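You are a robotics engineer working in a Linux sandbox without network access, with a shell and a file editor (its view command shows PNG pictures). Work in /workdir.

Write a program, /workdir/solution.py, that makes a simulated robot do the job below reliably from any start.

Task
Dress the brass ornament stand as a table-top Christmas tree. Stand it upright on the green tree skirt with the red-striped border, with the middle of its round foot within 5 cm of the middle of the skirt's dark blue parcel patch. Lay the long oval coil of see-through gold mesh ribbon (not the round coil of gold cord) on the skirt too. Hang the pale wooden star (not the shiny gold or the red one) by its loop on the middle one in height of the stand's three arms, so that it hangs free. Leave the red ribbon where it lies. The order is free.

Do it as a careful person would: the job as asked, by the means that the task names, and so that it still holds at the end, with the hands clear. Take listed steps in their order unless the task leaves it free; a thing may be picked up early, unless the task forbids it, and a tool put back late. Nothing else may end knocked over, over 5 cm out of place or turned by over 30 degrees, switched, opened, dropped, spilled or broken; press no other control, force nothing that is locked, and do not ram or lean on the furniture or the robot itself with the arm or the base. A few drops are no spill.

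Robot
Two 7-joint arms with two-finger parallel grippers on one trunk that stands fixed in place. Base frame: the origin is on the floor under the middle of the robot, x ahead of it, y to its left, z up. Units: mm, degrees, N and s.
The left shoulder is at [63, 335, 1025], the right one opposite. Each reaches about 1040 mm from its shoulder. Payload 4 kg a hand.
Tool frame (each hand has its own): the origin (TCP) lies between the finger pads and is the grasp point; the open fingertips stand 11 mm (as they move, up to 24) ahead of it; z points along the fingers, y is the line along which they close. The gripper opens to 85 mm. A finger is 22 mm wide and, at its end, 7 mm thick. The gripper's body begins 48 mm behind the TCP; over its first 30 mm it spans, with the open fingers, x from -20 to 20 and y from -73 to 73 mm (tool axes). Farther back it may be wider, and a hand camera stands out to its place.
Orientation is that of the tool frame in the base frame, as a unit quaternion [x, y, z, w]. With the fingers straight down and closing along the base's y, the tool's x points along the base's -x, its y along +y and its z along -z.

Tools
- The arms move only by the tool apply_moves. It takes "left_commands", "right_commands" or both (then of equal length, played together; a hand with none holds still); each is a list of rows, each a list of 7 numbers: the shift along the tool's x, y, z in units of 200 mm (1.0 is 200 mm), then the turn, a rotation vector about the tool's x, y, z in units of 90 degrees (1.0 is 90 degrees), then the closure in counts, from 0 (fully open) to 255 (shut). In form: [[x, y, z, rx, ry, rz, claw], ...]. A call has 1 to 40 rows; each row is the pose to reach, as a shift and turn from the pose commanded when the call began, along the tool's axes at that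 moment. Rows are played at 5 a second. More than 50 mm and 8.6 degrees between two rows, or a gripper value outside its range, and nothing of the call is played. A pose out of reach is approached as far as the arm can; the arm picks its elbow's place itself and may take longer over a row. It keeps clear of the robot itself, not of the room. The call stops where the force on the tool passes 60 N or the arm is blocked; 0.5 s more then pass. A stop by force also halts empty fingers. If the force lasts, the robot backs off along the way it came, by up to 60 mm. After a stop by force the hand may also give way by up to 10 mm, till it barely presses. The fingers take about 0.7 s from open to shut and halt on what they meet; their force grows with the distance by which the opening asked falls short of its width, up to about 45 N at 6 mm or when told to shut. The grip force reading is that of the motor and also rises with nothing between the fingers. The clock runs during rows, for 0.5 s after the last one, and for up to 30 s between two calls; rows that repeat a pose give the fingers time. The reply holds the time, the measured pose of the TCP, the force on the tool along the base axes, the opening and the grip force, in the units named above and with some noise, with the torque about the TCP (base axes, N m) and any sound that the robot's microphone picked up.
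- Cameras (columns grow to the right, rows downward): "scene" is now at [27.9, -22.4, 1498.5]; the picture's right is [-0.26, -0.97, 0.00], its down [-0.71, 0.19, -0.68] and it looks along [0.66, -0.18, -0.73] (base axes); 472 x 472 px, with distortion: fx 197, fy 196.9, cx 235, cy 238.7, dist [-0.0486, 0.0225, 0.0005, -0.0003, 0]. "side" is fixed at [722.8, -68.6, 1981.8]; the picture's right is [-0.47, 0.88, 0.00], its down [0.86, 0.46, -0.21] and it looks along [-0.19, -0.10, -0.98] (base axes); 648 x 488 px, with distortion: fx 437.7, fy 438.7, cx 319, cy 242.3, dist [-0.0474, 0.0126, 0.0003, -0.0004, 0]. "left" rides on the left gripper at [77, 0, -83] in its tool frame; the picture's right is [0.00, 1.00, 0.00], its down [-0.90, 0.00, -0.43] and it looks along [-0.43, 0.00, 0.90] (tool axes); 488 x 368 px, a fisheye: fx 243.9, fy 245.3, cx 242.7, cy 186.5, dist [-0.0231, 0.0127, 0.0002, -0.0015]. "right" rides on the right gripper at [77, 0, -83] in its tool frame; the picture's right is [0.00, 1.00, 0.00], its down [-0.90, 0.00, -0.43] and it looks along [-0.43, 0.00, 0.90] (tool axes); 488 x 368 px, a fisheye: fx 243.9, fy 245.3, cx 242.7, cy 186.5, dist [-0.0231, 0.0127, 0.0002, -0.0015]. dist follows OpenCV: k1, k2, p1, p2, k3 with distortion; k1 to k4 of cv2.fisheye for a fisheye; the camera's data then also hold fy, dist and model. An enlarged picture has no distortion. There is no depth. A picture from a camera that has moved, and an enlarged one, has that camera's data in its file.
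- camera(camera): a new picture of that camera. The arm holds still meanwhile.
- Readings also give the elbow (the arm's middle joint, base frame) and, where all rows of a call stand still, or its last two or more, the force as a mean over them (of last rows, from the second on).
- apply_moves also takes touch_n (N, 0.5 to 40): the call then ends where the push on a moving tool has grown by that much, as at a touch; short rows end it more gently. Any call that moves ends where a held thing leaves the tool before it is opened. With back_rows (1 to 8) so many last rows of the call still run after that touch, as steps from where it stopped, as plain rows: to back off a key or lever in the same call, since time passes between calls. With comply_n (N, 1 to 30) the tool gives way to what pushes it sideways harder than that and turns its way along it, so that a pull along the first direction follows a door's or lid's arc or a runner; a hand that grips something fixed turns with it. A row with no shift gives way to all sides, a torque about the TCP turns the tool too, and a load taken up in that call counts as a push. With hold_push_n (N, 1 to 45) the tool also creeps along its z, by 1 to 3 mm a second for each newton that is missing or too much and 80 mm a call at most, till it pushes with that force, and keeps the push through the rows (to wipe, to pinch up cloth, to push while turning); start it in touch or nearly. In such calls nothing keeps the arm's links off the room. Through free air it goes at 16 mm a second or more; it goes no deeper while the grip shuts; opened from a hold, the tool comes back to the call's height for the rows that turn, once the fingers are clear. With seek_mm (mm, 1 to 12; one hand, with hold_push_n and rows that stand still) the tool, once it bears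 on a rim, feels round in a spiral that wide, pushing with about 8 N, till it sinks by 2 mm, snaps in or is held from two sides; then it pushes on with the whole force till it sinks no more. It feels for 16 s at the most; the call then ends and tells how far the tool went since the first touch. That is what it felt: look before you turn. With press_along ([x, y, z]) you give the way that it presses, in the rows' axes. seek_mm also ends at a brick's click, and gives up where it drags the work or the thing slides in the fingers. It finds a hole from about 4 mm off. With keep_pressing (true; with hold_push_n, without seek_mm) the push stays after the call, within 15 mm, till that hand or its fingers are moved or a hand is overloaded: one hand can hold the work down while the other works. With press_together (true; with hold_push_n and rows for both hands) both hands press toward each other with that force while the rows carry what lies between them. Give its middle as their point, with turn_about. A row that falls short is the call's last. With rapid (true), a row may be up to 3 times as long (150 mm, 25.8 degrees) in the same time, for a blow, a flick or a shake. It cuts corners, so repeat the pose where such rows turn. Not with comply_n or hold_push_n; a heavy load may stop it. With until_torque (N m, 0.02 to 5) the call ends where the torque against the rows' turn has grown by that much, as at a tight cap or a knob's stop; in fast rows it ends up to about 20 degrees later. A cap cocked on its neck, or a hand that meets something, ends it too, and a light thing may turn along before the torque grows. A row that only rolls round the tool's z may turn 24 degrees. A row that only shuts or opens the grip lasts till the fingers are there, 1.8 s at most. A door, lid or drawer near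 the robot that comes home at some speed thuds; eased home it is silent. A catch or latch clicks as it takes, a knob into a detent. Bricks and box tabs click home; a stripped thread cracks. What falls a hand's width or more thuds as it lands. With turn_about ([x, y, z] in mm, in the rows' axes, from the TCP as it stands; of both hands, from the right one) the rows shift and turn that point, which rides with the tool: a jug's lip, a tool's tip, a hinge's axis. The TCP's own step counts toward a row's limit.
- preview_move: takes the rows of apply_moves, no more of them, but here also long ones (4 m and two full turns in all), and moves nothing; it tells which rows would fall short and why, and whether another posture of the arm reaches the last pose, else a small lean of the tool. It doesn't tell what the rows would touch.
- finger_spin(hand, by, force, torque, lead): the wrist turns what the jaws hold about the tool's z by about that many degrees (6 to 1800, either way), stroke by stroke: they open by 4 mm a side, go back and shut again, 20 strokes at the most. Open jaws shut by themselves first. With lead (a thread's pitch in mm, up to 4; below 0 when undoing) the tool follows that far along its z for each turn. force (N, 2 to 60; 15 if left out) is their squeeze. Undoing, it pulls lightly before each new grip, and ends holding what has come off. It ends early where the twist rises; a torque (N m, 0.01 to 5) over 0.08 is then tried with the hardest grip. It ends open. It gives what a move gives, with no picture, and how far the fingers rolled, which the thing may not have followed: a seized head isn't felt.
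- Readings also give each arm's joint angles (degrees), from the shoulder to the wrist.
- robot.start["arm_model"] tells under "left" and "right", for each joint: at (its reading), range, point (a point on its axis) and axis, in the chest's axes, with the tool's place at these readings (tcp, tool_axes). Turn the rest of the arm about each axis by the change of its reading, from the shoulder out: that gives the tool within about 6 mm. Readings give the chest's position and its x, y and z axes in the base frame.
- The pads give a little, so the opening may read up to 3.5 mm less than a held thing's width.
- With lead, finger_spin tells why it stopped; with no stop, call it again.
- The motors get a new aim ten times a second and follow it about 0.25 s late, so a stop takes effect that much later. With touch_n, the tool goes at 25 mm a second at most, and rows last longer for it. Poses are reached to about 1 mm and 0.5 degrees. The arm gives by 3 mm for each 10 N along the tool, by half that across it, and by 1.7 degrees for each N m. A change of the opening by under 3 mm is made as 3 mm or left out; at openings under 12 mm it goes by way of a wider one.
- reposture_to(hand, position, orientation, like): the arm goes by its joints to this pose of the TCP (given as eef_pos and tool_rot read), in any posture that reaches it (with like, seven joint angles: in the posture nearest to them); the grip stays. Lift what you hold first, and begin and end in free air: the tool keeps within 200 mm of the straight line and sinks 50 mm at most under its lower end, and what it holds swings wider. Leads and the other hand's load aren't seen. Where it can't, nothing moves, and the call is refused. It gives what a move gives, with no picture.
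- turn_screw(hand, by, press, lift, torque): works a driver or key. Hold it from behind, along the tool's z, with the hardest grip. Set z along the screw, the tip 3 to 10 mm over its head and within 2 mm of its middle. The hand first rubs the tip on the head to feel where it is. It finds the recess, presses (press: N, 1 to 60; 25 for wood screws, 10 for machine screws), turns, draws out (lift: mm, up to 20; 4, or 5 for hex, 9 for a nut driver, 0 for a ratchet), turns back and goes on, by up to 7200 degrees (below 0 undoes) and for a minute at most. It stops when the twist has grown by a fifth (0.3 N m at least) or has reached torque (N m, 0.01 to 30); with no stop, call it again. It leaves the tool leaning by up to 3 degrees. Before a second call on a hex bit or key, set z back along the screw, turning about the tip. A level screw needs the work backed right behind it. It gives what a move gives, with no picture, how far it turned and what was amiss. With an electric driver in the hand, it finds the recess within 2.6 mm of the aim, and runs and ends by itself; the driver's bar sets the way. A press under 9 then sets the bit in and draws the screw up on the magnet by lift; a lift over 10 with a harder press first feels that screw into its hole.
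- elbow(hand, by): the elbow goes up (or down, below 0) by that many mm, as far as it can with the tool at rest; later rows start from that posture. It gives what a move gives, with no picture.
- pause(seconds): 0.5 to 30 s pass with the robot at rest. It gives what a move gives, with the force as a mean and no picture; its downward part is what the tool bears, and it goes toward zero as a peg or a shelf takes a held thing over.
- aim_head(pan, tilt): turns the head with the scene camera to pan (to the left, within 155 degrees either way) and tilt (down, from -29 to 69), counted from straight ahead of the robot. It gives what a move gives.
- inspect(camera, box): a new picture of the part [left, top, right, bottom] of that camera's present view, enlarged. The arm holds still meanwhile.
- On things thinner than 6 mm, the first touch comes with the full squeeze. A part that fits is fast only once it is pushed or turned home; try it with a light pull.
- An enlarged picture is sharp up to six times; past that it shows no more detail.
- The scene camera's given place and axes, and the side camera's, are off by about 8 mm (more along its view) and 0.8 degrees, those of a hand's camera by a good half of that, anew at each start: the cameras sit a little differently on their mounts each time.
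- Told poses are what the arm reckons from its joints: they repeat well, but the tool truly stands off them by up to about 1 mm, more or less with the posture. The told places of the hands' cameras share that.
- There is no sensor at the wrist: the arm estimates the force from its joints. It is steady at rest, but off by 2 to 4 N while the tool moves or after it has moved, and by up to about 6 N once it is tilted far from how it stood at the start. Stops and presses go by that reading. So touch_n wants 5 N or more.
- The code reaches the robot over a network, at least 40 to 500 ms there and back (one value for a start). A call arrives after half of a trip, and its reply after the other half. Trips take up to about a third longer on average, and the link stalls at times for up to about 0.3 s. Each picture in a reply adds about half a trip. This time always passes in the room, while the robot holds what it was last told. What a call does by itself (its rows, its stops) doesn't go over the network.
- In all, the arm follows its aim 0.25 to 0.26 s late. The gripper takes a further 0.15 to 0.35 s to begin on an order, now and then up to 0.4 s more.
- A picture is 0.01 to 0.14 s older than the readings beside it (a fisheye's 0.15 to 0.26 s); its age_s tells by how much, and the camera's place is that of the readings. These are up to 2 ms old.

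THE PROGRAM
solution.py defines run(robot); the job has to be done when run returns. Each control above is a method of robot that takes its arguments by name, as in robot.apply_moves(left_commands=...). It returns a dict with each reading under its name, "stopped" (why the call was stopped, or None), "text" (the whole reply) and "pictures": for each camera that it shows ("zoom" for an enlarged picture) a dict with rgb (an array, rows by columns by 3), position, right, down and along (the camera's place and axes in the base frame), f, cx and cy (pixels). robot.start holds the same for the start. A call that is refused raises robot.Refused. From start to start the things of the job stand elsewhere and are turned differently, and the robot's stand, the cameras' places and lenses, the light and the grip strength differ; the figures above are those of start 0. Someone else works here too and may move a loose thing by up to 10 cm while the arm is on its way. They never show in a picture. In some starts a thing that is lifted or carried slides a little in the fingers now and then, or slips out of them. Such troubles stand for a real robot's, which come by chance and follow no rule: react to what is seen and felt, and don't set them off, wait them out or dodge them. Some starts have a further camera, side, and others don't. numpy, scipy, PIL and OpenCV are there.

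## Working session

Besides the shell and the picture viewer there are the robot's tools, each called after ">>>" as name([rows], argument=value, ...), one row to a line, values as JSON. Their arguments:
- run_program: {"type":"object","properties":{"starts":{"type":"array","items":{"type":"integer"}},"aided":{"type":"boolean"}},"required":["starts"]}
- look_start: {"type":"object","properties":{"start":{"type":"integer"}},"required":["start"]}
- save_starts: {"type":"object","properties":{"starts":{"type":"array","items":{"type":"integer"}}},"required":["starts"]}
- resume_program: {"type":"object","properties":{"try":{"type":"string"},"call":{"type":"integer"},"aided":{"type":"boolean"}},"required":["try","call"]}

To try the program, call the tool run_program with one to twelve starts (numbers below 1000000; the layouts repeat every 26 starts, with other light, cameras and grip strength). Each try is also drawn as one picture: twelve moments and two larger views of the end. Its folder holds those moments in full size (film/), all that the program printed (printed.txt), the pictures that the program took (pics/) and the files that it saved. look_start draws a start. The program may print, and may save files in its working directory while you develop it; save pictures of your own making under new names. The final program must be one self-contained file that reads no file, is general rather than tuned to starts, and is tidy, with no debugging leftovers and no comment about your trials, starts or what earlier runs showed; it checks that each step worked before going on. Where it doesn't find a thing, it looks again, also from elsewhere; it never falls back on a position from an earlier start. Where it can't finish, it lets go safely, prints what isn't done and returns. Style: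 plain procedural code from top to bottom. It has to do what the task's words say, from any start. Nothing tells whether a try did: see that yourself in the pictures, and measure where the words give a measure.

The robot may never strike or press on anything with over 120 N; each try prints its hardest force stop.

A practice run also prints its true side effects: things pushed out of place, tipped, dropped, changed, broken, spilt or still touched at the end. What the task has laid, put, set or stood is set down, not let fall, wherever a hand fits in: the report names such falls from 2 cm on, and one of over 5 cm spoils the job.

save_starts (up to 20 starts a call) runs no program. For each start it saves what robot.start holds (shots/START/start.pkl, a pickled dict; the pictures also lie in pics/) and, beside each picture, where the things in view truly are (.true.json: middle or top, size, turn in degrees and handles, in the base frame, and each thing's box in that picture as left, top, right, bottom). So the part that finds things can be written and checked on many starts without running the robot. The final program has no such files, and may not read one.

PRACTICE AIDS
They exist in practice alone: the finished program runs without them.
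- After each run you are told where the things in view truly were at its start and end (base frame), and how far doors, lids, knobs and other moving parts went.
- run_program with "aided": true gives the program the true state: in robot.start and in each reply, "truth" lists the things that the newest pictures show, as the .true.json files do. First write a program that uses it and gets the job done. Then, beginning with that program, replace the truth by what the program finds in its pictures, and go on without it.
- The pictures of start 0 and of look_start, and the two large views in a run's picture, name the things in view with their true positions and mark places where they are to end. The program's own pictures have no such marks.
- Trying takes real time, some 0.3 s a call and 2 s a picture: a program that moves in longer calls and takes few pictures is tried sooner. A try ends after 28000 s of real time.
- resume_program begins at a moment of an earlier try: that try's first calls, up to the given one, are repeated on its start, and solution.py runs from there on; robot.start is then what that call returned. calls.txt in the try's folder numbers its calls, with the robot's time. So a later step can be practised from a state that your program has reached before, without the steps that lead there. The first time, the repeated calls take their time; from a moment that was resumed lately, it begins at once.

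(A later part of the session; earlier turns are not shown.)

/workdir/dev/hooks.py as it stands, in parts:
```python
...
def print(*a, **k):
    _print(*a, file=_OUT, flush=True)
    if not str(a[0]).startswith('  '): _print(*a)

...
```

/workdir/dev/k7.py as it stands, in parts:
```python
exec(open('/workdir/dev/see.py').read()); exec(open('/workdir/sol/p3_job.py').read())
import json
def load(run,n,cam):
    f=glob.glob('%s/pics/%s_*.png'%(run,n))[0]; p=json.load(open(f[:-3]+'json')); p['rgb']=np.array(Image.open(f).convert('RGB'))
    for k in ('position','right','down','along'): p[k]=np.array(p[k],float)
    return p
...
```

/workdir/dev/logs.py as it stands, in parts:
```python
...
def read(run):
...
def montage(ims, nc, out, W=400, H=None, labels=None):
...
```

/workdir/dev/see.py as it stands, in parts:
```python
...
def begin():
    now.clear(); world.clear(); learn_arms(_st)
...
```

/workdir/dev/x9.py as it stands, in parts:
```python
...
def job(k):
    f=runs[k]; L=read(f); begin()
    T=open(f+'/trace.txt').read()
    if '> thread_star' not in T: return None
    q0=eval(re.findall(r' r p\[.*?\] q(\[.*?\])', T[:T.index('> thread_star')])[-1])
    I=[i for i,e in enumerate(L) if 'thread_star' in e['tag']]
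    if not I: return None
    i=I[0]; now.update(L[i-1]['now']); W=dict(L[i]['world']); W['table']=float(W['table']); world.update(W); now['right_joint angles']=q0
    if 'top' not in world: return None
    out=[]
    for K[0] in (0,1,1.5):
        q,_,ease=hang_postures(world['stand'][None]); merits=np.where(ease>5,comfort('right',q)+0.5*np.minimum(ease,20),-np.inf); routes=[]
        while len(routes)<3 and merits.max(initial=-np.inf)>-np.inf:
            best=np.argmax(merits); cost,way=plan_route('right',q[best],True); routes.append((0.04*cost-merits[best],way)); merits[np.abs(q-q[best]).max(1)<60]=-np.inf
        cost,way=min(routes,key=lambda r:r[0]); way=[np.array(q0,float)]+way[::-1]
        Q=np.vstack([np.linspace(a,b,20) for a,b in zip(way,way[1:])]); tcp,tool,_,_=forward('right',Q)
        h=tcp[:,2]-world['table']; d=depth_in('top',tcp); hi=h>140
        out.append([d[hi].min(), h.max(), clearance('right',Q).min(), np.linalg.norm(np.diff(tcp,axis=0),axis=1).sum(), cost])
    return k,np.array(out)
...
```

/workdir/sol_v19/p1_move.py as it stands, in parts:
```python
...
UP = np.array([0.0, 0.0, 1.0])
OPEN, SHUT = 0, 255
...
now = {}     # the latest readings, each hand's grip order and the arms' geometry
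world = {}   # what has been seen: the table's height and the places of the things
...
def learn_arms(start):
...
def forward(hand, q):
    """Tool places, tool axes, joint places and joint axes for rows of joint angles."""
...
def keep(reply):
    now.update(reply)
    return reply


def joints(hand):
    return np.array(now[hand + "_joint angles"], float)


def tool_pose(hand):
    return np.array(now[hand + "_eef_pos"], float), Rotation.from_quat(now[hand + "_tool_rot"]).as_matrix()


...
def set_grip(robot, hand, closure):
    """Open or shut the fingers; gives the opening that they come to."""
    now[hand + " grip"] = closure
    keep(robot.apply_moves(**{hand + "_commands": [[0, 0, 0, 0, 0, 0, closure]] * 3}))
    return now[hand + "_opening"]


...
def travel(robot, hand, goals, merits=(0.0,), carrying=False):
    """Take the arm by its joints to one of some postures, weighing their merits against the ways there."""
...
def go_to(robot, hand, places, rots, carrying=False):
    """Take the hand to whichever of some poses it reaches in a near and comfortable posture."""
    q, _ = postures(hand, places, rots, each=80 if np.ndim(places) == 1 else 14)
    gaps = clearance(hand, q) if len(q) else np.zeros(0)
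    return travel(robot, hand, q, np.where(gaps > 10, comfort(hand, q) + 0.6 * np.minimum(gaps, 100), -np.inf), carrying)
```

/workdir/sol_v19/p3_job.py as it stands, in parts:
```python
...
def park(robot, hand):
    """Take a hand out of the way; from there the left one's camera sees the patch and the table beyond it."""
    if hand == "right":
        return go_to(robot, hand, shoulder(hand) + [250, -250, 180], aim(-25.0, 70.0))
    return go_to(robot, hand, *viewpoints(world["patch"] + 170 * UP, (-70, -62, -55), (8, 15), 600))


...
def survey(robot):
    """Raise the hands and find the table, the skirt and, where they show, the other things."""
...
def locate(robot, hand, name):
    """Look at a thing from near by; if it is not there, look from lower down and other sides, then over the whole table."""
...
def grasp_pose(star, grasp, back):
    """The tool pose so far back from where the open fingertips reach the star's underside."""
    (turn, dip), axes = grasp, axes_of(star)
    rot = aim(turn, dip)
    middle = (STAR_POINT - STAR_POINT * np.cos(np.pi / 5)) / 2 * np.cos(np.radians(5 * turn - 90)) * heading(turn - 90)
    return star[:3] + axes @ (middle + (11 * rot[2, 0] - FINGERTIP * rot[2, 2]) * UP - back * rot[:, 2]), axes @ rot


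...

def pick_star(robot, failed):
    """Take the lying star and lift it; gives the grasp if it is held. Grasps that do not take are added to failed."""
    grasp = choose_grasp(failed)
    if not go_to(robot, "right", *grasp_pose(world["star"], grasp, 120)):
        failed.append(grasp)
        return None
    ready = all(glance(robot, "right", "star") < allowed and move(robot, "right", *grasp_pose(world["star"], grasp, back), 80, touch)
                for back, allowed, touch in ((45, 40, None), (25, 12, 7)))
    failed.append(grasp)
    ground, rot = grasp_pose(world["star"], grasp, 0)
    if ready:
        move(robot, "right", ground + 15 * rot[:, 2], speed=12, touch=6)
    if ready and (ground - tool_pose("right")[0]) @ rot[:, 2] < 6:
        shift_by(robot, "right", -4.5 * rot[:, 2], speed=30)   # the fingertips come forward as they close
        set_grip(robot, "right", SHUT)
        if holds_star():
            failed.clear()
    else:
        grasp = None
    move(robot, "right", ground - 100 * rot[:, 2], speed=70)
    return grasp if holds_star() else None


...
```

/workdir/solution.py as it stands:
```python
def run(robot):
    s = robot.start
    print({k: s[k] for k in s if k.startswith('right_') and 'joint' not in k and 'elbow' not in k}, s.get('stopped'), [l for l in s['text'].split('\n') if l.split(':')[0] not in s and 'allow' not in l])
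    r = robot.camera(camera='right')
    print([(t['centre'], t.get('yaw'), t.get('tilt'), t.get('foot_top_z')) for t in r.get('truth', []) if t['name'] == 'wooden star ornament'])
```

View /workdir/view/k5.png

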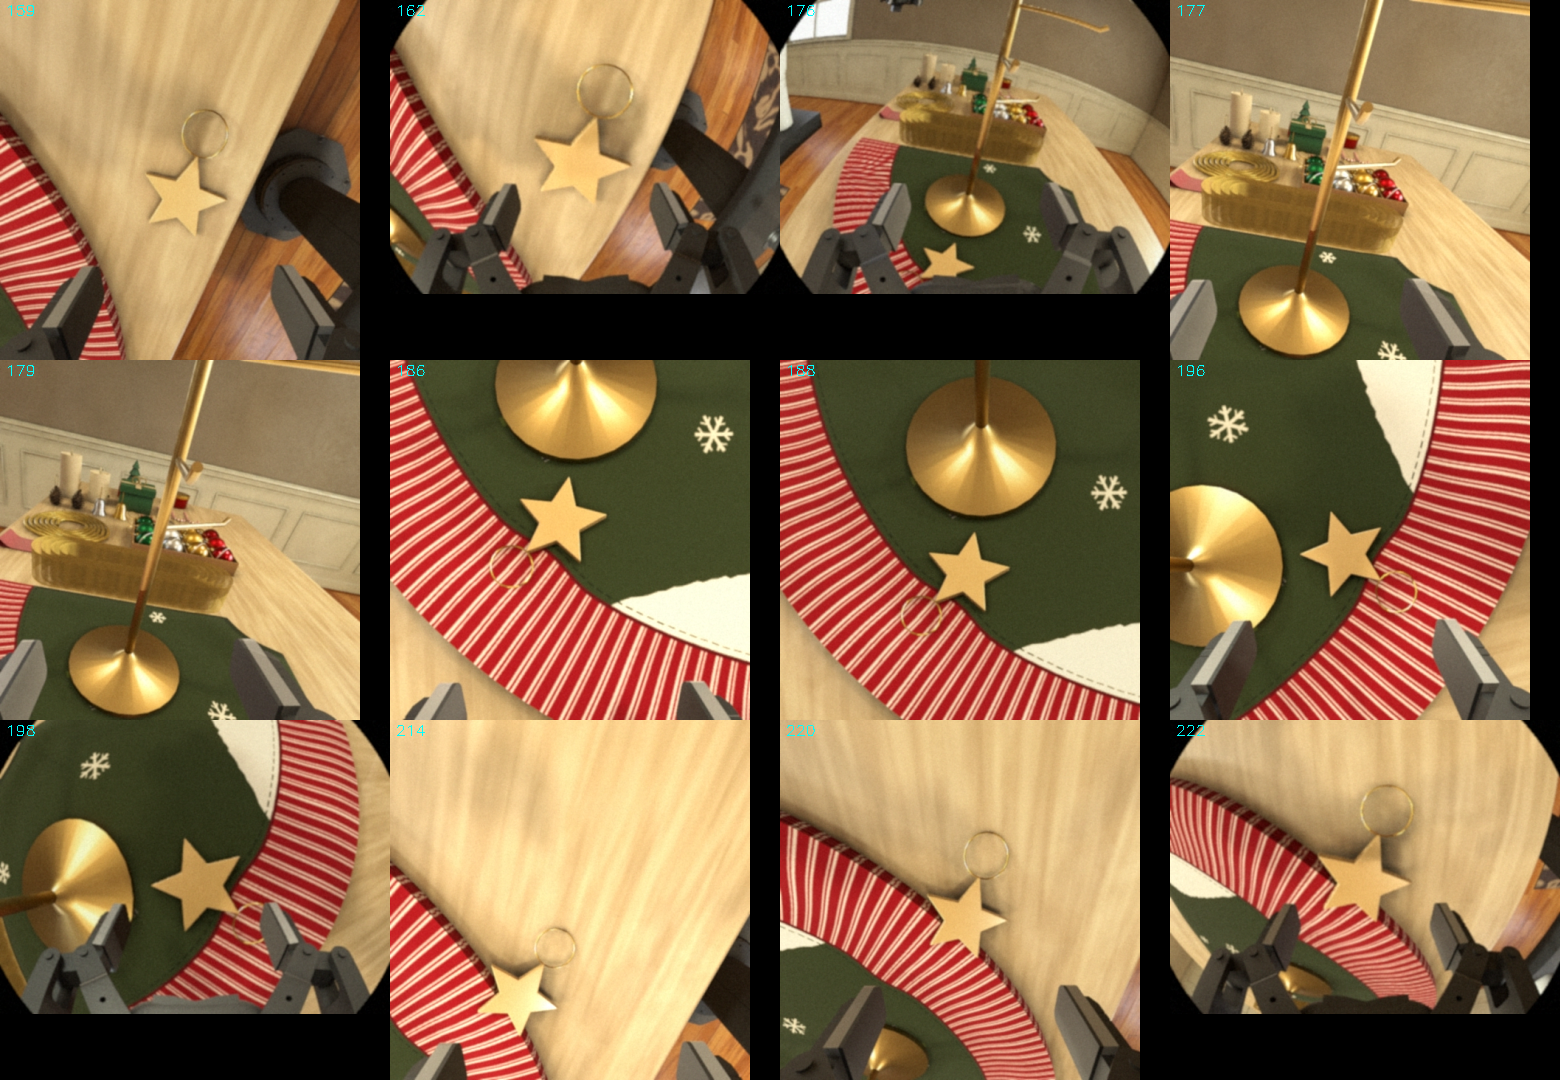

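```bash
cd /workdir && echo
```

```text
(no output)
```

>>> resume_program(try="runs/051_start199", call=175, aided=true)

```text
start 199: the program ran to its end; ended at 271 s after 1 calls; force stops 0; side effects: tree skirt was pushed out of place; tree skirt is still touched; picture: runs/059_start199/film.png
truly, at the start (base frame, mm): brass ornament stand middle [729.0, -311.0, 952.0], turned -127.0 degrees; tree skirt middle [776.0, 65.0, 766.0], its own corners [[629.0, -86.0, 771.0], [630.0, -86.0, 776.0], [629.0, -86.0, 762.0], [629.0, -86.0, 767.0]], 26% lying open; gold wired mesh ribbon middle [758.0, 381.0, 792.0], its own corners [[620.0, 375.0, 760.0], [620.0, 375.0, 823.0], [781.0, 442.0, 823.0], [781.0, 442.0, 760.0]], 14% lying open; wooden star ornament middle [480.0, -103.0, 764.0], turned 180.0 degrees; middle arm of the stand top [787.0, -340.0, 1022.0], turned 78.0 degrees
truly, at the end (base frame, mm): brass ornament stand middle [702.0, 19.0, 963.0], turned 131.0 degrees; tree skirt middle [726.0, -2.0, 786.0], its own corners [[620.0, -109.0, 771.0], [560.0, -78.0, 857.0], [621.0, -108.0, 762.0], [621.0, -108.0, 767.0]], 28% lying open; gold wired mesh ribbon middle [758.0, 381.0, 792.0], its own corners [[620.0, 375.0, 760.0], [620.0, 375.0, 823.0], [781.0, 442.0, 823.0], [781.0, 442.0, 760.0]], 14% lying open; wooden star ornament middle [551.0, -78.0, 770.0], turned -103.0 degrees; middle arm of the stand top [664.0, -29.0, 1036.0], turned -24.0 degrees; right back drawer middle [604.0, -42.0, 584.0], slid to 0.0 (shut 0.0, open 320.0); gold cord garland middle [564.0, 647.0, 765.0]; red ribbon middle [696.0, 481.0, 762.0], its own corners [[925.0, 512.0, 767.0], [925.0, 449.0, 767.0], [463.0, 449.0, 762.0], [463.0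, 512.0, 762.0]], 38% lying open
truly, parts that move: right back drawer slides from 0 (shut) to 320 (open) mm: 0 at the start, 0 to 0 on the way, 0 at the end
{'right_eef_pos': [577.3, -163.8, 943.5], 'right_tool_rot': [-0.631, 0.755, -0.175, -0.035], 'right_contact_force': [1.8, 3.0, -3.4], 'right_ft_torque': [0.3, 0.09, 0.08], 'right_opening': 3.7, 'right_grip_force': 27.0} None []
[([551.0, -78.0, 770.0], -103.0, 98, [751.0, 789.0])]
```

>>> resume_program(try="runs/051_start199", call=177, aided=true)

```text
start 199: the program ran to its end; ended at 279 s after 1 calls; force stops 0; side effects: tree skirt was pushed out of place; tree skirt is still touched; picture: runs/060_start199/film.png
truly, at the start (base frame, mm): brass ornament stand middle [729.0, -311.0, 952.0], turned -127.0 degrees; tree skirt middle [776.0, 65.0, 766.0], its own corners [[629.0, -86.0, 771.0], [630.0, -86.0, 776.0], [629.0, -86.0, 762.0], [629.0, -86.0, 767.0]], 26% lying open; gold wired mesh ribbon middle [758.0, 381.0, 792.0], its own corners [[620.0, 375.0, 760.0], [620.0, 375.0, 823.0], [781.0, 442.0, 823.0], [781.0, 442.0, 760.0]], 14% lying open; wooden star ornament middle [480.0, -103.0, 764.0], turned 180.0 degrees; middle arm of the stand top [787.0, -340.0, 1022.0], turned 78.0 degrees
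truly, at the end (base frame, mm): brass ornament stand middle [701.0, 17.0, 963.0], turned 131.0 degrees; tree skirt middle [723.0, -3.0, 774.0], its own corners [[621.0, -109.0, 771.0], [546.0, -110.0, 771.0], [621.0, -108.0, 762.0], [622.0, -109.0, 767.0]], 29% lying open; gold wired mesh ribbon middle [758.0, 381.0, 792.0], its own corners [[620.0, 375.0, 760.0], [620.0, 375.0, 823.0], [781.0, 442.0, 823.0], [781.0, 442.0, 760.0]], 14% lying open; wooden star ornament middle [552.0, -78.0, 770.0], turned -104.0 degrees; middle arm of the stand top [663.0, -31.0, 1035.0], turned -24.0 degrees; right back drawer middle [604.0, -42.0, 584.0], slid to 0.0 (shut 0.0, open 320.0); gold cord garland middle [564.0, 647.0, 765.0]; red ribbon middle [696.0, 481.0, 762.0], its own corners [[925.0, 512.0, 767.0], [925.0, 449.0, 767.0], [463.0, 449.0, 762.0], [463.0, 512.0, 762.0]], 38% lying open
truly, parts that move: right back drawer slides from 0 (shut) to 320 (open) mm: 0 at the start, 0 to 0 on the way, 0 at the end
{'right_eef_pos': [578.8, -164.1, 832.4], 'right_tool_rot': [-0.632, 0.753, -0.179, -0.035], 'right_contact_force': [1.7, 0.9, 3.5], 'right_ft_torque': [0.19, -0.17, -0.05], 'right_opening': 3.1, 'right_grip_force': 27.0} stopped in row 5 (right hand): the force on the tool changed by as much as was asked; the commanded pose now lies on the row's line, as far along as the tool got []
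[([552.0, -78.0, 770.0], -104.0, 97, [751.0, 789.0])]
```

>>> resume_program(try="runs/051_start199", call=167, aided=true)

```text
start 199: the program ran to its end; ended at 250 s after 1 calls; force stops 0; side effects: none; picture: runs/061_start199/film.png
truly, at the start (base frame, mm): brass ornament stand middle [729.0, -311.0, 952.0], turned -127.0 degrees; tree skirt middle [776.0, 65.0, 766.0], its own corners [[629.0, -86.0, 771.0], [630.0, -86.0, 776.0], [629.0, -86.0, 762.0], [629.0, -86.0, 767.0]], 26% lying open; gold wired mesh ribbon middle [758.0, 381.0, 792.0], its own corners [[620.0, 375.0, 760.0], [620.0, 375.0, 823.0], [781.0, 442.0, 823.0], [781.0, 442.0, 760.0]], 14% lying open; wooden star ornament middle [480.0, -103.0, 764.0], turned 180.0 degrees; middle arm of the stand top [787.0, -340.0, 1022.0], turned 78.0 degrees
truly, at the end (base frame, mm): brass ornament stand middle [765.0, 148.0, 962.0], turned 151.0 degrees; tree skirt middle [776.0, 65.0, 766.0], its own corners [[629.0, -86.0, 771.0], [630.0, -86.0, 776.0], [629.0, -86.0, 762.0], [629.0, -86.0, 767.0]], 26% lying open; gold wired mesh ribbon middle [758.0, 381.0, 792.0], its own corners [[620.0, 375.0, 760.0], [620.0, 375.0, 823.0], [781.0, 442.0, 823.0], [781.0, 442.0, 760.0]], 14% lying open; wooden star ornament middle [755.0, -29.0, 775.0], turned 141.0 degrees; middle arm of the stand top [746.0, 87.0, 1032.0], turned -4.0 degrees; right back drawer middle [604.0, -42.0, 584.0], slid to 0.0 (shut 0.0, open 320.0); gold cord garland middle [564.0, 647.0, 765.0]; red ribbon middle [696.0, 481.0, 762.0], its own corners [[925.0, 512.0, 767.0], [925.0, 449.0, 767.0], [463.0, 449.0, 762.0], [463.0, 512.0, 762.0]], 38% lying open
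truly, parts that move: right back drawer slides from 0 (shut) to 320 (open) mm: 0 at the start, 0 to 0 on the way, 0 at the end
{'right_eef_pos': [707.1, 34.8, 831.0], 'right_tool_rot': [0.968, -0.128, 0.213, 0.029], 'right_contact_force': [-0.8, 0.2, 1.7], 'right_ft_torque': [0.15, 0.02, 0.04], 'right_opening': 85.3, 'right_grip_force': 0.1} None []
[([755.0, -29.0, 775.0], 141.0, 92, [769.0, 781.0])]
```

>>> resume_program(try="runs/051_start199", call=172, aided=true)

```text
start 199: the program ran to its end; ended at 263 s after 1 calls; force stops 0; side effects: tree skirt is still touched; picture: runs/062_start199/film.png
truly, at the start (base frame, mm): brass ornament stand middle [729.0, -311.0, 952.0], turned -127.0 degrees; tree skirt middle [776.0, 65.0, 766.0], its own corners [[629.0, -86.0, 771.0], [630.0, -86.0, 776.0], [629.0, -86.0, 762.0], [629.0, -86.0, 767.0]], 26% lying open; gold wired mesh ribbon middle [758.0, 381.0, 792.0], its own corners [[620.0, 375.0, 760.0], [620.0, 375.0, 823.0], [781.0, 442.0, 823.0], [781.0, 442.0, 760.0]], 14% lying open; wooden star ornament middle [480.0, -103.0, 764.0], turned 180.0 degrees; middle arm of the stand top [787.0, -340.0, 1022.0], turned 78.0 degrees
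truly, at the end (base frame, mm): brass ornament stand middle [765.0, 139.0, 962.0], turned 152.0 degrees; tree skirt middle [775.0, 66.0, 767.0], its own corners [[641.0, -68.0, 771.0], [642.0, -35.0, 776.0], [638.0, -73.0, 762.0], [638.0, -73.0, 767.0]], 26% lying open; gold wired mesh ribbon middle [758.0, 381.0, 792.0], its own corners [[620.0, 375.0, 760.0], [620.0, 375.0, 823.0], [781.0, 442.0, 823.0], [781.0, 442.0, 760.0]], 14% lying open; wooden star ornament middle [766.0, -11.0, 775.0], turned 132.0 degrees; middle arm of the stand top [746.0, 77.0, 1032.0], turned -3.0 degrees; right back drawer middle [604.0, -42.0, 584.0], slid to 0.0 (shut 0.0, open 320.0); gold cord garland middle [564.0, 647.0, 765.0]; red ribbon middle [696.0, 481.0, 762.0], its own corners [[925.0, 512.0, 767.0], [925.0, 449.0, 767.0], [463.0, 449.0, 762.0], [463.0, 512.0, 762.0]], 38% lying open
truly, parts that move: right back drawer slides from 0 (shut) to 320 (open) mm: 0 at the start, 0 to 0 on the way, 0 at the end
{'right_eef_pos': [729.1, 35.7, 795.8], 'right_tool_rot': [0.967, -0.126, 0.221, 0.021], 'right_contact_force': [2.0, 4.2, 8.3], 'right_mean force': [0.56, 2.07, 5.74], 'right_ft_torque': [0.46, -0.04, 0.09], 'right_opening': 3.1, 'right_grip_force': 27.0} None []
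[([766.0, -11.0, 775.0], 132.0, 93, [767.0, 784.0])]
```

```bash
cd /workdir && ls runs/061_start199/pics runs/062_start199/pics; python3 - <<'EOF'
import sys; sys.path.insert(0,'/workdir/dev')
from logs import *
import json
fs=['runs/051_start199/pics/198_right.png']+sorted(glob.glob('runs/061_start199/pics/*right.png'))[-1:]+sorted(glob.glob('runs/062_start199/pics/*right.png'))[-1:]+['runs/051_start199/pics/213_right.png']
montage([np.array(Image.open(f).convert('RGB')) for f in fs],2,'k5',W=640,labels=[f[5:] for f in fs])
for f in fs+['runs/051_start199/pics/222_right.png','runs/051_start199/pics/162_right.png']:
    d=json.load(open(f[:-3]+'json')); a,dn=np.array(d['along']),np.array(d['down']); z=0.9*a-0.43*dn; x=-0.43*a-0.9*dn
    print(f,(np.array(d['position'])-77*x+83*z).round(0),z.round(2))
EOF
```

```text
runs/061_start199/pics:
200_right.json
200_right.png

runs/062_start199/pics:
208_right.json
208_right.png
runs/051_start199/pics/198_right.png [705.  33. 832.] [ 0.41 -0.11 -0.9 ]
runs/061_start199/pics/200_right.png [706.  34. 831.] [ 0.4  -0.11 -0.9 ]
runs/062_start199/pics/208_right.png [728.  35. 796.] [ 0.42 -0.1  -0.9 ]
runs/051_start199/pics/213_right.png [ 572. -157.  953.] [-0. -0. -1.]
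runs/051_start199/pics/222_right.png [594. -96. 832.] [ 0.11  0.12 -0.98]
runs/051_start199/pics/162_right.png [475. -83. 815.] [-0. -0. -1.]
```

View /workdir/view/k5.png

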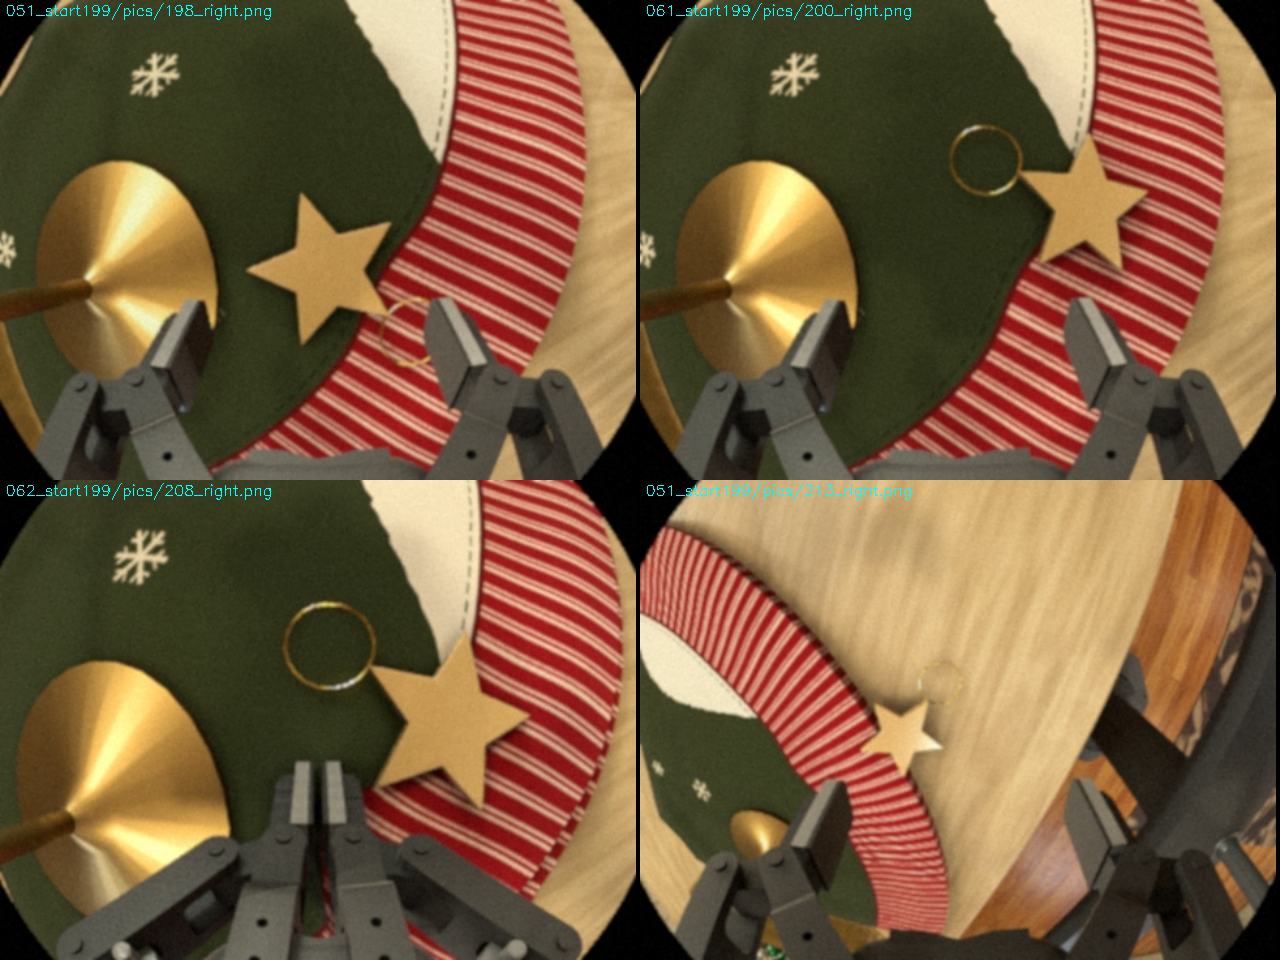

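```bash
cd /workdir && cat sol/p1_move.py sol/p2_see.py sol/p3_job.py dev/hooks.py > solution.py && cat >> solution.py <<'EOF'

def _run(robot):
    now.clear(); world.clear(); keep(robot.start); learn_arms(robot.start)
    now["left grip"] = now["right grip"] = OPEN
    q0 = joints("right"); print('q0', q0, tool_pose("right")[0])
    set_grip(robot, "right", OPEN)
    survey(robot); park(robot, "left"); locate(robot, "right", "stand")
    print('world', world['stand'], world['table'])
    globals()['holds_star'] = lambda: True
    for turn in (126.0, -126.0, 162.0, -162.0):
        print('TURN', turn, travel(robot, "right", q0), tool_pose("right")[0])
        poses = [grasp_pose(np.r_[np.array([480, -80, 761.0]) + 80 * UP, bearing, 0, 0], (turn, 65.0), 0) for bearing in range(0, 360, 30)]
        print('went', go_to(robot, "right", *map(np.array, zip(*poses)), carrying=True), tool_pose("right")[0])
EOF
python3 -m py_compile solution.py
```

```text
(no output)
```

>>> resume_program(try="runs/051_start199", call=173)

```text
start 199: the program crashed; ended at 345 s after 42 calls; force stops 0; side effects: none; picture: runs/063_start199/film.png
truly, at the start (base frame, mm): brass ornament stand middle [729.0, -311.0, 952.0], turned -127.0 degrees; tree skirt middle [776.0, 65.0, 766.0], its own corners [[629.0, -86.0, 771.0], [630.0, -86.0, 776.0], [629.0, -86.0, 762.0], [629.0, -86.0, 767.0]], 26% lying open; gold wired mesh ribbon middle [758.0, 381.0, 792.0], its own corners [[620.0, 375.0, 760.0], [620.0, 375.0, 823.0], [781.0, 442.0, 823.0], [781.0, 442.0, 760.0]], 14% lying open; wooden star ornament middle [480.0, -103.0, 764.0], turned 180.0 degrees; middle arm of the stand top [787.0, -340.0, 1022.0], turned 78.0 degrees
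truly, at the end (base frame, mm): brass ornament stand middle [733.0, 110.0, 963.0], turned 141.0 degrees; tree skirt middle [762.0, 61.0, 768.0], its own corners [[631.0, -77.0, 771.0], [594.0, 5.0, 775.0], [627.0, -82.0, 762.0], [628.0, -82.0, 767.0]], 25% lying open; gold wired mesh ribbon middle [758.0, 381.0, 792.0], its own corners [[620.0, 375.0, 760.0], [620.0, 375.0, 823.0], [781.0, 442.0, 823.0], [781.0, 442.0, 760.0]], 14% lying open; wooden star ornament middle [738.0, -53.0, 779.0], turned 91.0 degrees; middle arm of the stand top [703.0, 53.0, 1032.0], turned -14.0 degrees
truly, parts that move: right back drawer slides from 0 (shut) to 320 (open) mm: 0 at the start, 0 to 0 on the way, 0 at the end
q0 [ 39.9  55.4   2.3  54.1  21.8  57.  -63.7] [686.   42.5 877.5]
cpu 12 s
Traceback (most recent call last):
  File "solution.py", line 1325, in run
    _run(_Spy(robot))
    ~~~~^^^^^^^^^^^^^
  File "solution.py", line 1335, in _run
    survey(robot); park(robot, "left"); locate(robot, "right", "stand")
                   ~~~~^^^^^^^^^^^^^^^
  File "solution.py", line 785, in park
    return go_to(robot, hand, *viewpoints(world["patch"] + 170 * UP, (-70, -62, -55), (8, 15), 600))
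                                          ~~~~~^^^^^^^^^
KeyError: 'patch'
```

```bash
cd /workdir && cp dev/final_v18.py solution.py; awk '/^world/{f=1} f{print}' runs/063_start199/trace.txt | cut -c1-220
```

```text
(no output)
```

```bash
cd /workdir && cat > dev/k8.py <<'EOF'
exec(open('/workdir/dev/see.py').read()); exec(open('/workdir/sol/p3_job.py').read())
L=read('runs/052_start199'); begin()
e=[e for e in L if 'pick_star' in e['tag']][0]
world.update(e['world']); now.update(e['now']); print(world['star'],world['stand'],world['table'])
home=world['star'][:3].copy()
now['right_joint angles']=[39.9,55.4,2.3,54.1,21.8,57.,-63.7]
class R:
    class Refused(Exception): pass
    def reposture_to(s,hand,position,like,orientation):
        print('   to',np.round(position),np.round(like),np.round(orientation,2)); return {hand+'_joint angles':like,hand+'_eef_pos':position,hand+'_tool_rot':orientation,'stopped':None,'right_opening':76}
for turn in (126.,-126.,162.,-162.):
    now['right_joint angles']=[39.9,55.4,2.3,54.1,21.8,57.,-63.7]
    poses=[grasp_pose(np.r_[home+80*UP,b,0,0],(turn,65.),0) for b in range(0,360,30)]
    print(turn,go_to(R(),'right',*map(np.array,zip(*poses)),carrying=True))
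EOF
python3 dev/k8.py; grep -h REFUSED runs/0[2-5]*/trace.txt | cut -c1-200 | sort | uniq -c | sort -rn | head
```

```text
[478.6 -80.2 760.7 270.5   0.    0. ] [750.7 156.2 775.5 263.1] 764.45
   to [642. -64. 913.] [ 40.  46.  11.  67.  16.  61. -96.] [ 0.9 -0.5  0.2  0. ]
   to [ 576. -164.  943.] [  40.   37.   19.   79.   10.   65. -129.] [-0.6  0.8 -0.2 -0. ]
   to [483. -80. 855.] [  49.   46.   11.   80.   14.   70. -131.] [ 0.7 -0.7  0.2  0.1]
126.0 True
   to [ 677. -212.  974.] [ 32.  37.  10.  78.  32.  55. -93.] [ 0.9 -0.4  0.3  0.1]
   to [475. -82. 855.] [  51.   41.    9.   90.   21.   60. -122.] [ 0.8 -0.5  0.2  0.1]
-126.0 True
   to [654. -94. 947.] [ 37.  45.   3.  65.  29.  66. -75.] [ 0.9 -0.2  0.2  0.1]
   to [476. -83. 855.] [  51.   37.    7.   98.   27.   49. -112.] [ 0.9 -0.4  0.2  0.1]
162.0 True
   to [ 590. -291.  941.] [ 44.  42.  23.  89.  38.  62. -92.] [ 0.8 -0.3  0.3  0.3]
   to [481. -77. 855.] [  50.   37.    5.   99.   30.   47. -109.] [ 0.9 -0.3  0.2  0.1]
-162.0 True
     10    REFUSED reposture_to it found no way there; nothing moved
```

```bash
cd /workdir && grep -B2 -A2 REFUSED runs/0[2-5]*/trace.txt | cut -c1-190 | head -60; python3 - <<'EOF'
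import pickle
s=pickle.load(open('/workdir/shots/0/start.pkl','rb')); print(s['arm_model']['right']['range'])
EOF
cat sol/p1_move.py sol/p2_see.py sol/p3_job.py dev/hooks.py > solution.py && cat >> solution.py <<'EOF'

def _run(robot):
    now.clear(); world.clear(); keep(robot.start); learn_arms(robot.start)
    now["left grip"] = now["right grip"] = OPEN
    set_grip(robot, "right", 27)
    print(robot.start['text'])
    start = joints("right"); goal = np.array([49, 46, 11, 80, 14, 70, -131.0])
    for t in (1, 0.5, 0.25):
        q = start + t * (goal - start); tcp, tool, _, _ = forward("right", q)
        try:
            r = keep(robot.reposture_to(hand="right", position=tcp[0].tolist(), like=q.tolist(), orientation=Rotation.from_matrix(tool[0]).as_quat().tolist()))
            print('ok', t, r['stopped'], r['right_eef_pos']); break
        except robot.Refused as e:
            print('refused', t, e)
EOF
python3 -m py_compile solution.py
```

```text
runs/025_start79/trace.txt-   #1 t1 apply_ r p[362, -404, 1225] q[1, 1, 15, 73, 0, 106, -166] F[-1.2, -1.5, -1.4] o85.3/0  
runs/025_start79/trace.txt-   #2 t5 apply_ l p[459, 17, 1225] q[35, 33, -11, 28, 7, 118, 139] F[1.0, 0.1, -0.3] o85.3/0  
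runs/025_start79/trace.txt:   REFUSED reposture_to it found no way there; nothing moved
runs/025_start79/trace.txt-   #3 t7 repost r p[292, -399, 1403] q[-7, -18, 7, 59, 0, 107, -149] F[-1.7, 1.2, 0.3] o85.3/0  
runs/025_start79/trace.txt-   #4 t10 repost r p[121, -350, 1543] q[-32, -36, 20, 45, -27, 111, -117] F[-1.3, -1.3, 0.2] o85.3/0  
--
runs/025_start83/trace.txt-  < pick_star (18.0, 90.0) t185
runs/025_start83/trace.txt-  > thread_star True 
runs/025_start83/trace.txt:   REFUSED reposture_to it found no way there; nothing moved
runs/025_start83/trace.txt-      ## TRUE 102 wooden star ornament [430.0, -103.0, 860.0] -> [660.0, -155.0, 901.0] -142.0 79
runs/025_start83/trace.txt-   #102 t189 repost r p[645, -142, 899] q[1, 36, -30, 101, 62, 26, -110] F[0.7, 1.0, -0.7] o75.9/23  
runs/025_start83/trace.txt:   REFUSED reposture_to it found no way there; nothing moved
runs/025_start83/trace.txt-      ## TRUE 103 wooden star ornament [660.0, -155.0, 901.0] -> [724.0, -185.0, 941.0] -113.0 63
runs/025_start83/trace.txt-   #103 t191 repost r p[706, -178, 934] q[-2, 35, -22, 101, 77, 12, -97] F[-0.3, 0.9, -1.1] o75.9/23  
runs/025_start83/trace.txt-      ## TRUE 104 wooden star ornament [724.0, -185.0, 941.0] -> [748.0, -210.0, 969.0] -88.0 48
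runs/025_start83/trace.txt-   #104 t192 repost r p[730, -212, 958] q[-3, 33, -13, 100, 91, -3, -83] F[-0.6, 2.4, -1.3] o75.9/23  
runs/025_start83/trace.txt:   REFUSED reposture_to it found no way there; nothing moved
runs/025_start83/trace.txt-      ## TRUE 105 wooden star ornament [748.0, -210.0, 969.0] -> [769.0, -128.0, 963.0] -67.0 44
runs/025_start83/trace.txt-   #105 t195 repost r p[753, -134, 950] q[-1, 41, -9, 93, 89, -23, -70] F[1.4, 1.3, -1.1] o75.9/23  
--
runs/029_start96/trace.txt-      ## TRUE 101 wooden star ornament [381.0, -199.0, 860.0] -> [555.0, -249.0, 878.0] -135.0 77
runs/029_start96/trace.txt-   #101 t173 repost r p[539, -238, 883] q[-17, 29, -40, 120, 66, 23, -104] F[0.6, 1.1, -0.2] o76.0/20  
runs/029_start96/trace.txt:   REFUSED reposture_to it found no way there; nothing moved
runs/029_start96/trace.txt-      ## TRUE 102 wooden star ornament [555.0, -249.0, 878.0] -> [597.0, -267.0, 899.0] -108.0 64
runs/029_start96/trace.txt-   #102 t175 repost r p[578, -264, 900] q[-19, 27, -32, 120, 83, 11, -90] F[0.4, 1.6, 0.9] o76.0/20  
runs/029_start96/trace.txt-      ## TRUE 103 wooden star ornament [597.0, -267.0, 899.0] -> [605.0, -279.0, 911.0] -83.0 55
runs/029_start96/trace.txt-   #103 t177 repost r p[586, -284, 910] q[-22, 26, -26, 121, 94, 0, -70] F[2.0, -0.5, 0.9] o76.0/20  
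runs/029_start96/trace.txt:   REFUSED reposture_to it found no way there; nothing moved
runs/029_start96/trace.txt-      ## TRUE 104 wooden star ornament [605.0, -279.0, 911.0] -> [632.0, -201.0, 913.0] -64.0 50
runs/029_start96/trace.txt-   #104 t179 repost r p[619, -208, 912] q[-19, 33, -21, 114, 94, -20, -56] F[2.0, 1.9, 0.5] o76.0/19  
--
runs/030_start117/trace.txt-  < locate True t159
runs/030_start117/trace.txt-  > carry_stand 
runs/030_start117/trace.txt:   REFUSED reposture_to it found no way there; nothing moved
runs/030_start117/trace.txt-   #100 t164 repost r p[651, 1, 1243] q[0, 37, -5, 67, 98, -78, -73] F[0.1, 2.2, 0.3] o84.9/0  
runs/030_start117/trace.txt-   #101 t166 repost r p[583, 141, 1294] q[13, 34, -9, 80, 76, -67, -60] F[1.0, 1.7, 1.2] o84.9/0  
--
runs/032_start119/trace.txt-      ## TRUE 112 wooden star ornament [382.0, -153.0, 861.0] -> [556.0, -207.0, 878.0] -135.0 76
runs/032_start119/trace.txt-   #112 t171 repost r p[536, -196, 882] q[-12, 30, -41, 118, 66, 27, -108] F[-0.6, 0.1, -1.2] o76.0/24  
runs/032_start119/trace.txt:   REFUSED reposture_to it found no way there; nothing moved
runs/032_start119/trace.txt-      ## TRUE 113 wooden star ornament [556.0, -207.0, 878.0] -> [597.0, -225.0, 897.0] -107.0 63
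runs/032_start119/trace.txt-   #113 t172 repost r p[574, -223, 897] q[-15, 28, -35, 119, 80, 15, -90] F[-0.6, 1.4, -0.5] o76.0/23  
runs/032_start119/trace.txt-      ## TRUE 114 wooden star ornament [597.0, -225.0, 897.0] -> [606.0, -241.0, 909.0] -82.0 54
runs/032_start119/trace.txt-   #114 t174 repost r p[584, -248, 906] q[-16, 26, -26, 120, 94, 3, -73] F[0.2, 1.0, -1.4] o76.0/24  
runs/032_start119/trace.txt:   REFUSED reposture_to it found no way there; nothing moved
runs/032_start119/trace.txt-      ## TRUE 115 wooden star ornament [606.0, -241.0, 909.0] -> [627.0, -155.0, 909.0] -62.0 49
runs/032_start119/trace.txt-   #115 t176 repost r p[608, -169, 903] q[-14, 33, -22, 114, 93, -17, -59] F[-0.9, 0.4, -1.3] o76.0/23  
--
runs/035_start135/trace.txt-      ## TRUE 162 wooden star ornament [430.0, -58.0, 857.0] -> [664.0, -62.0, 934.0] 155.0 64
runs/035_start135/trace.txt-   #162 t278 repost r p[657, -85, 936] q[4, 33, -24, 102, 59, 11, 16] F[-0.4, -0.8, 0.6] o76.0/44  
runs/035_start135/trace.txt:   REFUSED reposture_to it found no way there; nothing moved
runs/035_start135/trace.txt-      ## TRUE 163 wooden star ornament [664.0, -62.0, 934.0] -> [707.0, -76.0, 1021.0] 147.0 51
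runs/035_start135/trace.txt-   #163 t280 repost r p[700, -100, 1017] q[5, 28, -10, 103, 67, -12, 6] F[-2.2, 0.0, -0.3] o76.0/43  
[[-175.0, 175.0], [-126.0, 126.0], [-175.0, 175.0], [2.0, 145.0], [-175.0, 175.0], [-117.0, 117.0], [-175.0, 175.0]]
```

>>> resume_program(try="runs/051_start199", call=175)

```text
start 199: the program ran to its end; ended at 275 s after 2 calls; force stops 0; side effects: tree skirt was pushed out of place; tree skirt is still touched; picture: runs/064_start199/film.png
truly, at the start (base frame, mm): brass ornament stand middle [729.0, -311.0, 952.0], turned -127.0 degrees; tree skirt middle [776.0, 65.0, 766.0], its own corners [[629.0, -86.0, 771.0], [630.0, -86.0, 776.0], [629.0, -86.0, 762.0], [629.0, -86.0, 767.0]], 26% lying open; gold wired mesh ribbon middle [758.0, 381.0, 792.0], its own corners [[620.0, 375.0, 760.0], [620.0, 375.0, 823.0], [781.0, 442.0, 823.0], [781.0, 442.0, 760.0]], 14% lying open; wooden star ornament middle [480.0, -103.0, 764.0], turned 180.0 degrees; middle arm of the stand top [787.0, -340.0, 1022.0], turned 78.0 degrees
truly, at the end (base frame, mm): brass ornament stand middle [701.0, 17.0, 963.0], turned 131.0 degrees; tree skirt middle [728.0, -1.0, 775.0], its own corners [[620.0, -109.0, 771.0], [572.0, -117.0, 776.0], [621.0, -108.0, 762.0], [621.0, -108.0, 767.0]], 29% lying open; gold wired mesh ribbon middle [758.0, 381.0, 792.0], its own corners [[620.0, 375.0, 760.0], [620.0, 375.0, 823.0], [781.0, 442.0, 823.0], [781.0, 442.0, 760.0]], 14% lying open; wooden star ornament middle [551.0, -78.0, 770.0], turned -104.0 degrees; middle arm of the stand top [663.0, -31.0, 1035.0], turned -24.0 degrees; right back drawer middle [604.0, -42.0, 584.0], slid to 0.0 (shut 0.0, open 320.0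); gold cord garland middle [564.0, 647.0, 765.0]; red ribbon middle [696.0, 481.0, 762.0], its own corners [[925.0, 512.0, 767.0], [925.0, 449.0, 767.0], [463.0, 449.0, 762.0], [463.0, 512.0, 762.0]], 38% lying open
truly, parts that move: right back drawer slides from 0 (shut) to 320 (open) mm: 0 at the start, 0 to 0 on the way, 0 at the end
t: 270.6
left_eef_pos: [469.9, 532.0, 1138.9]
left_tool_rot: [0.705, -0.366, 0.54, 0.28]
left_contact_force: [0.9, -4.1, 0.2]
left_ft_torque: [0.31, 0.09, 0.17]
left_opening: 85.3
left_grip_force: 0.1
left_joint angles: [-85.5, 40.1, -40.6, 85.1, -46.8, 87.8, 115.3]
left_elbow: [74.0, 598.0, 1349.0]
right_eef_pos: [577.3, -163.8, 943.5]
right_tool_rot: [-0.631, 0.755, -0.175, -0.035]
right_contact_force: [1.8, 3.0, -3.4]
right_ft_torque: [0.3, 0.09, 0.08]
right_opening: 3.7
right_grip_force: 27.0
right_joint angles: [41.0, 36.7, 20.5, 79.2, 9.4, 64.6, -128.7]
right_elbow: [255.0, -168.0, 1361.2]
chest position: [0.2, 0.2, 1024.7]
chest axes: [[1.0, 0.0, -0.0001], [0.0, 1.0, -0.0001], [0.0001, 0.0001, 1.0]]
head pan, tilt: [-4.9, 42.9]
ok 1 None [482.4, -82.8, 855.6]
cpu 0 s
```

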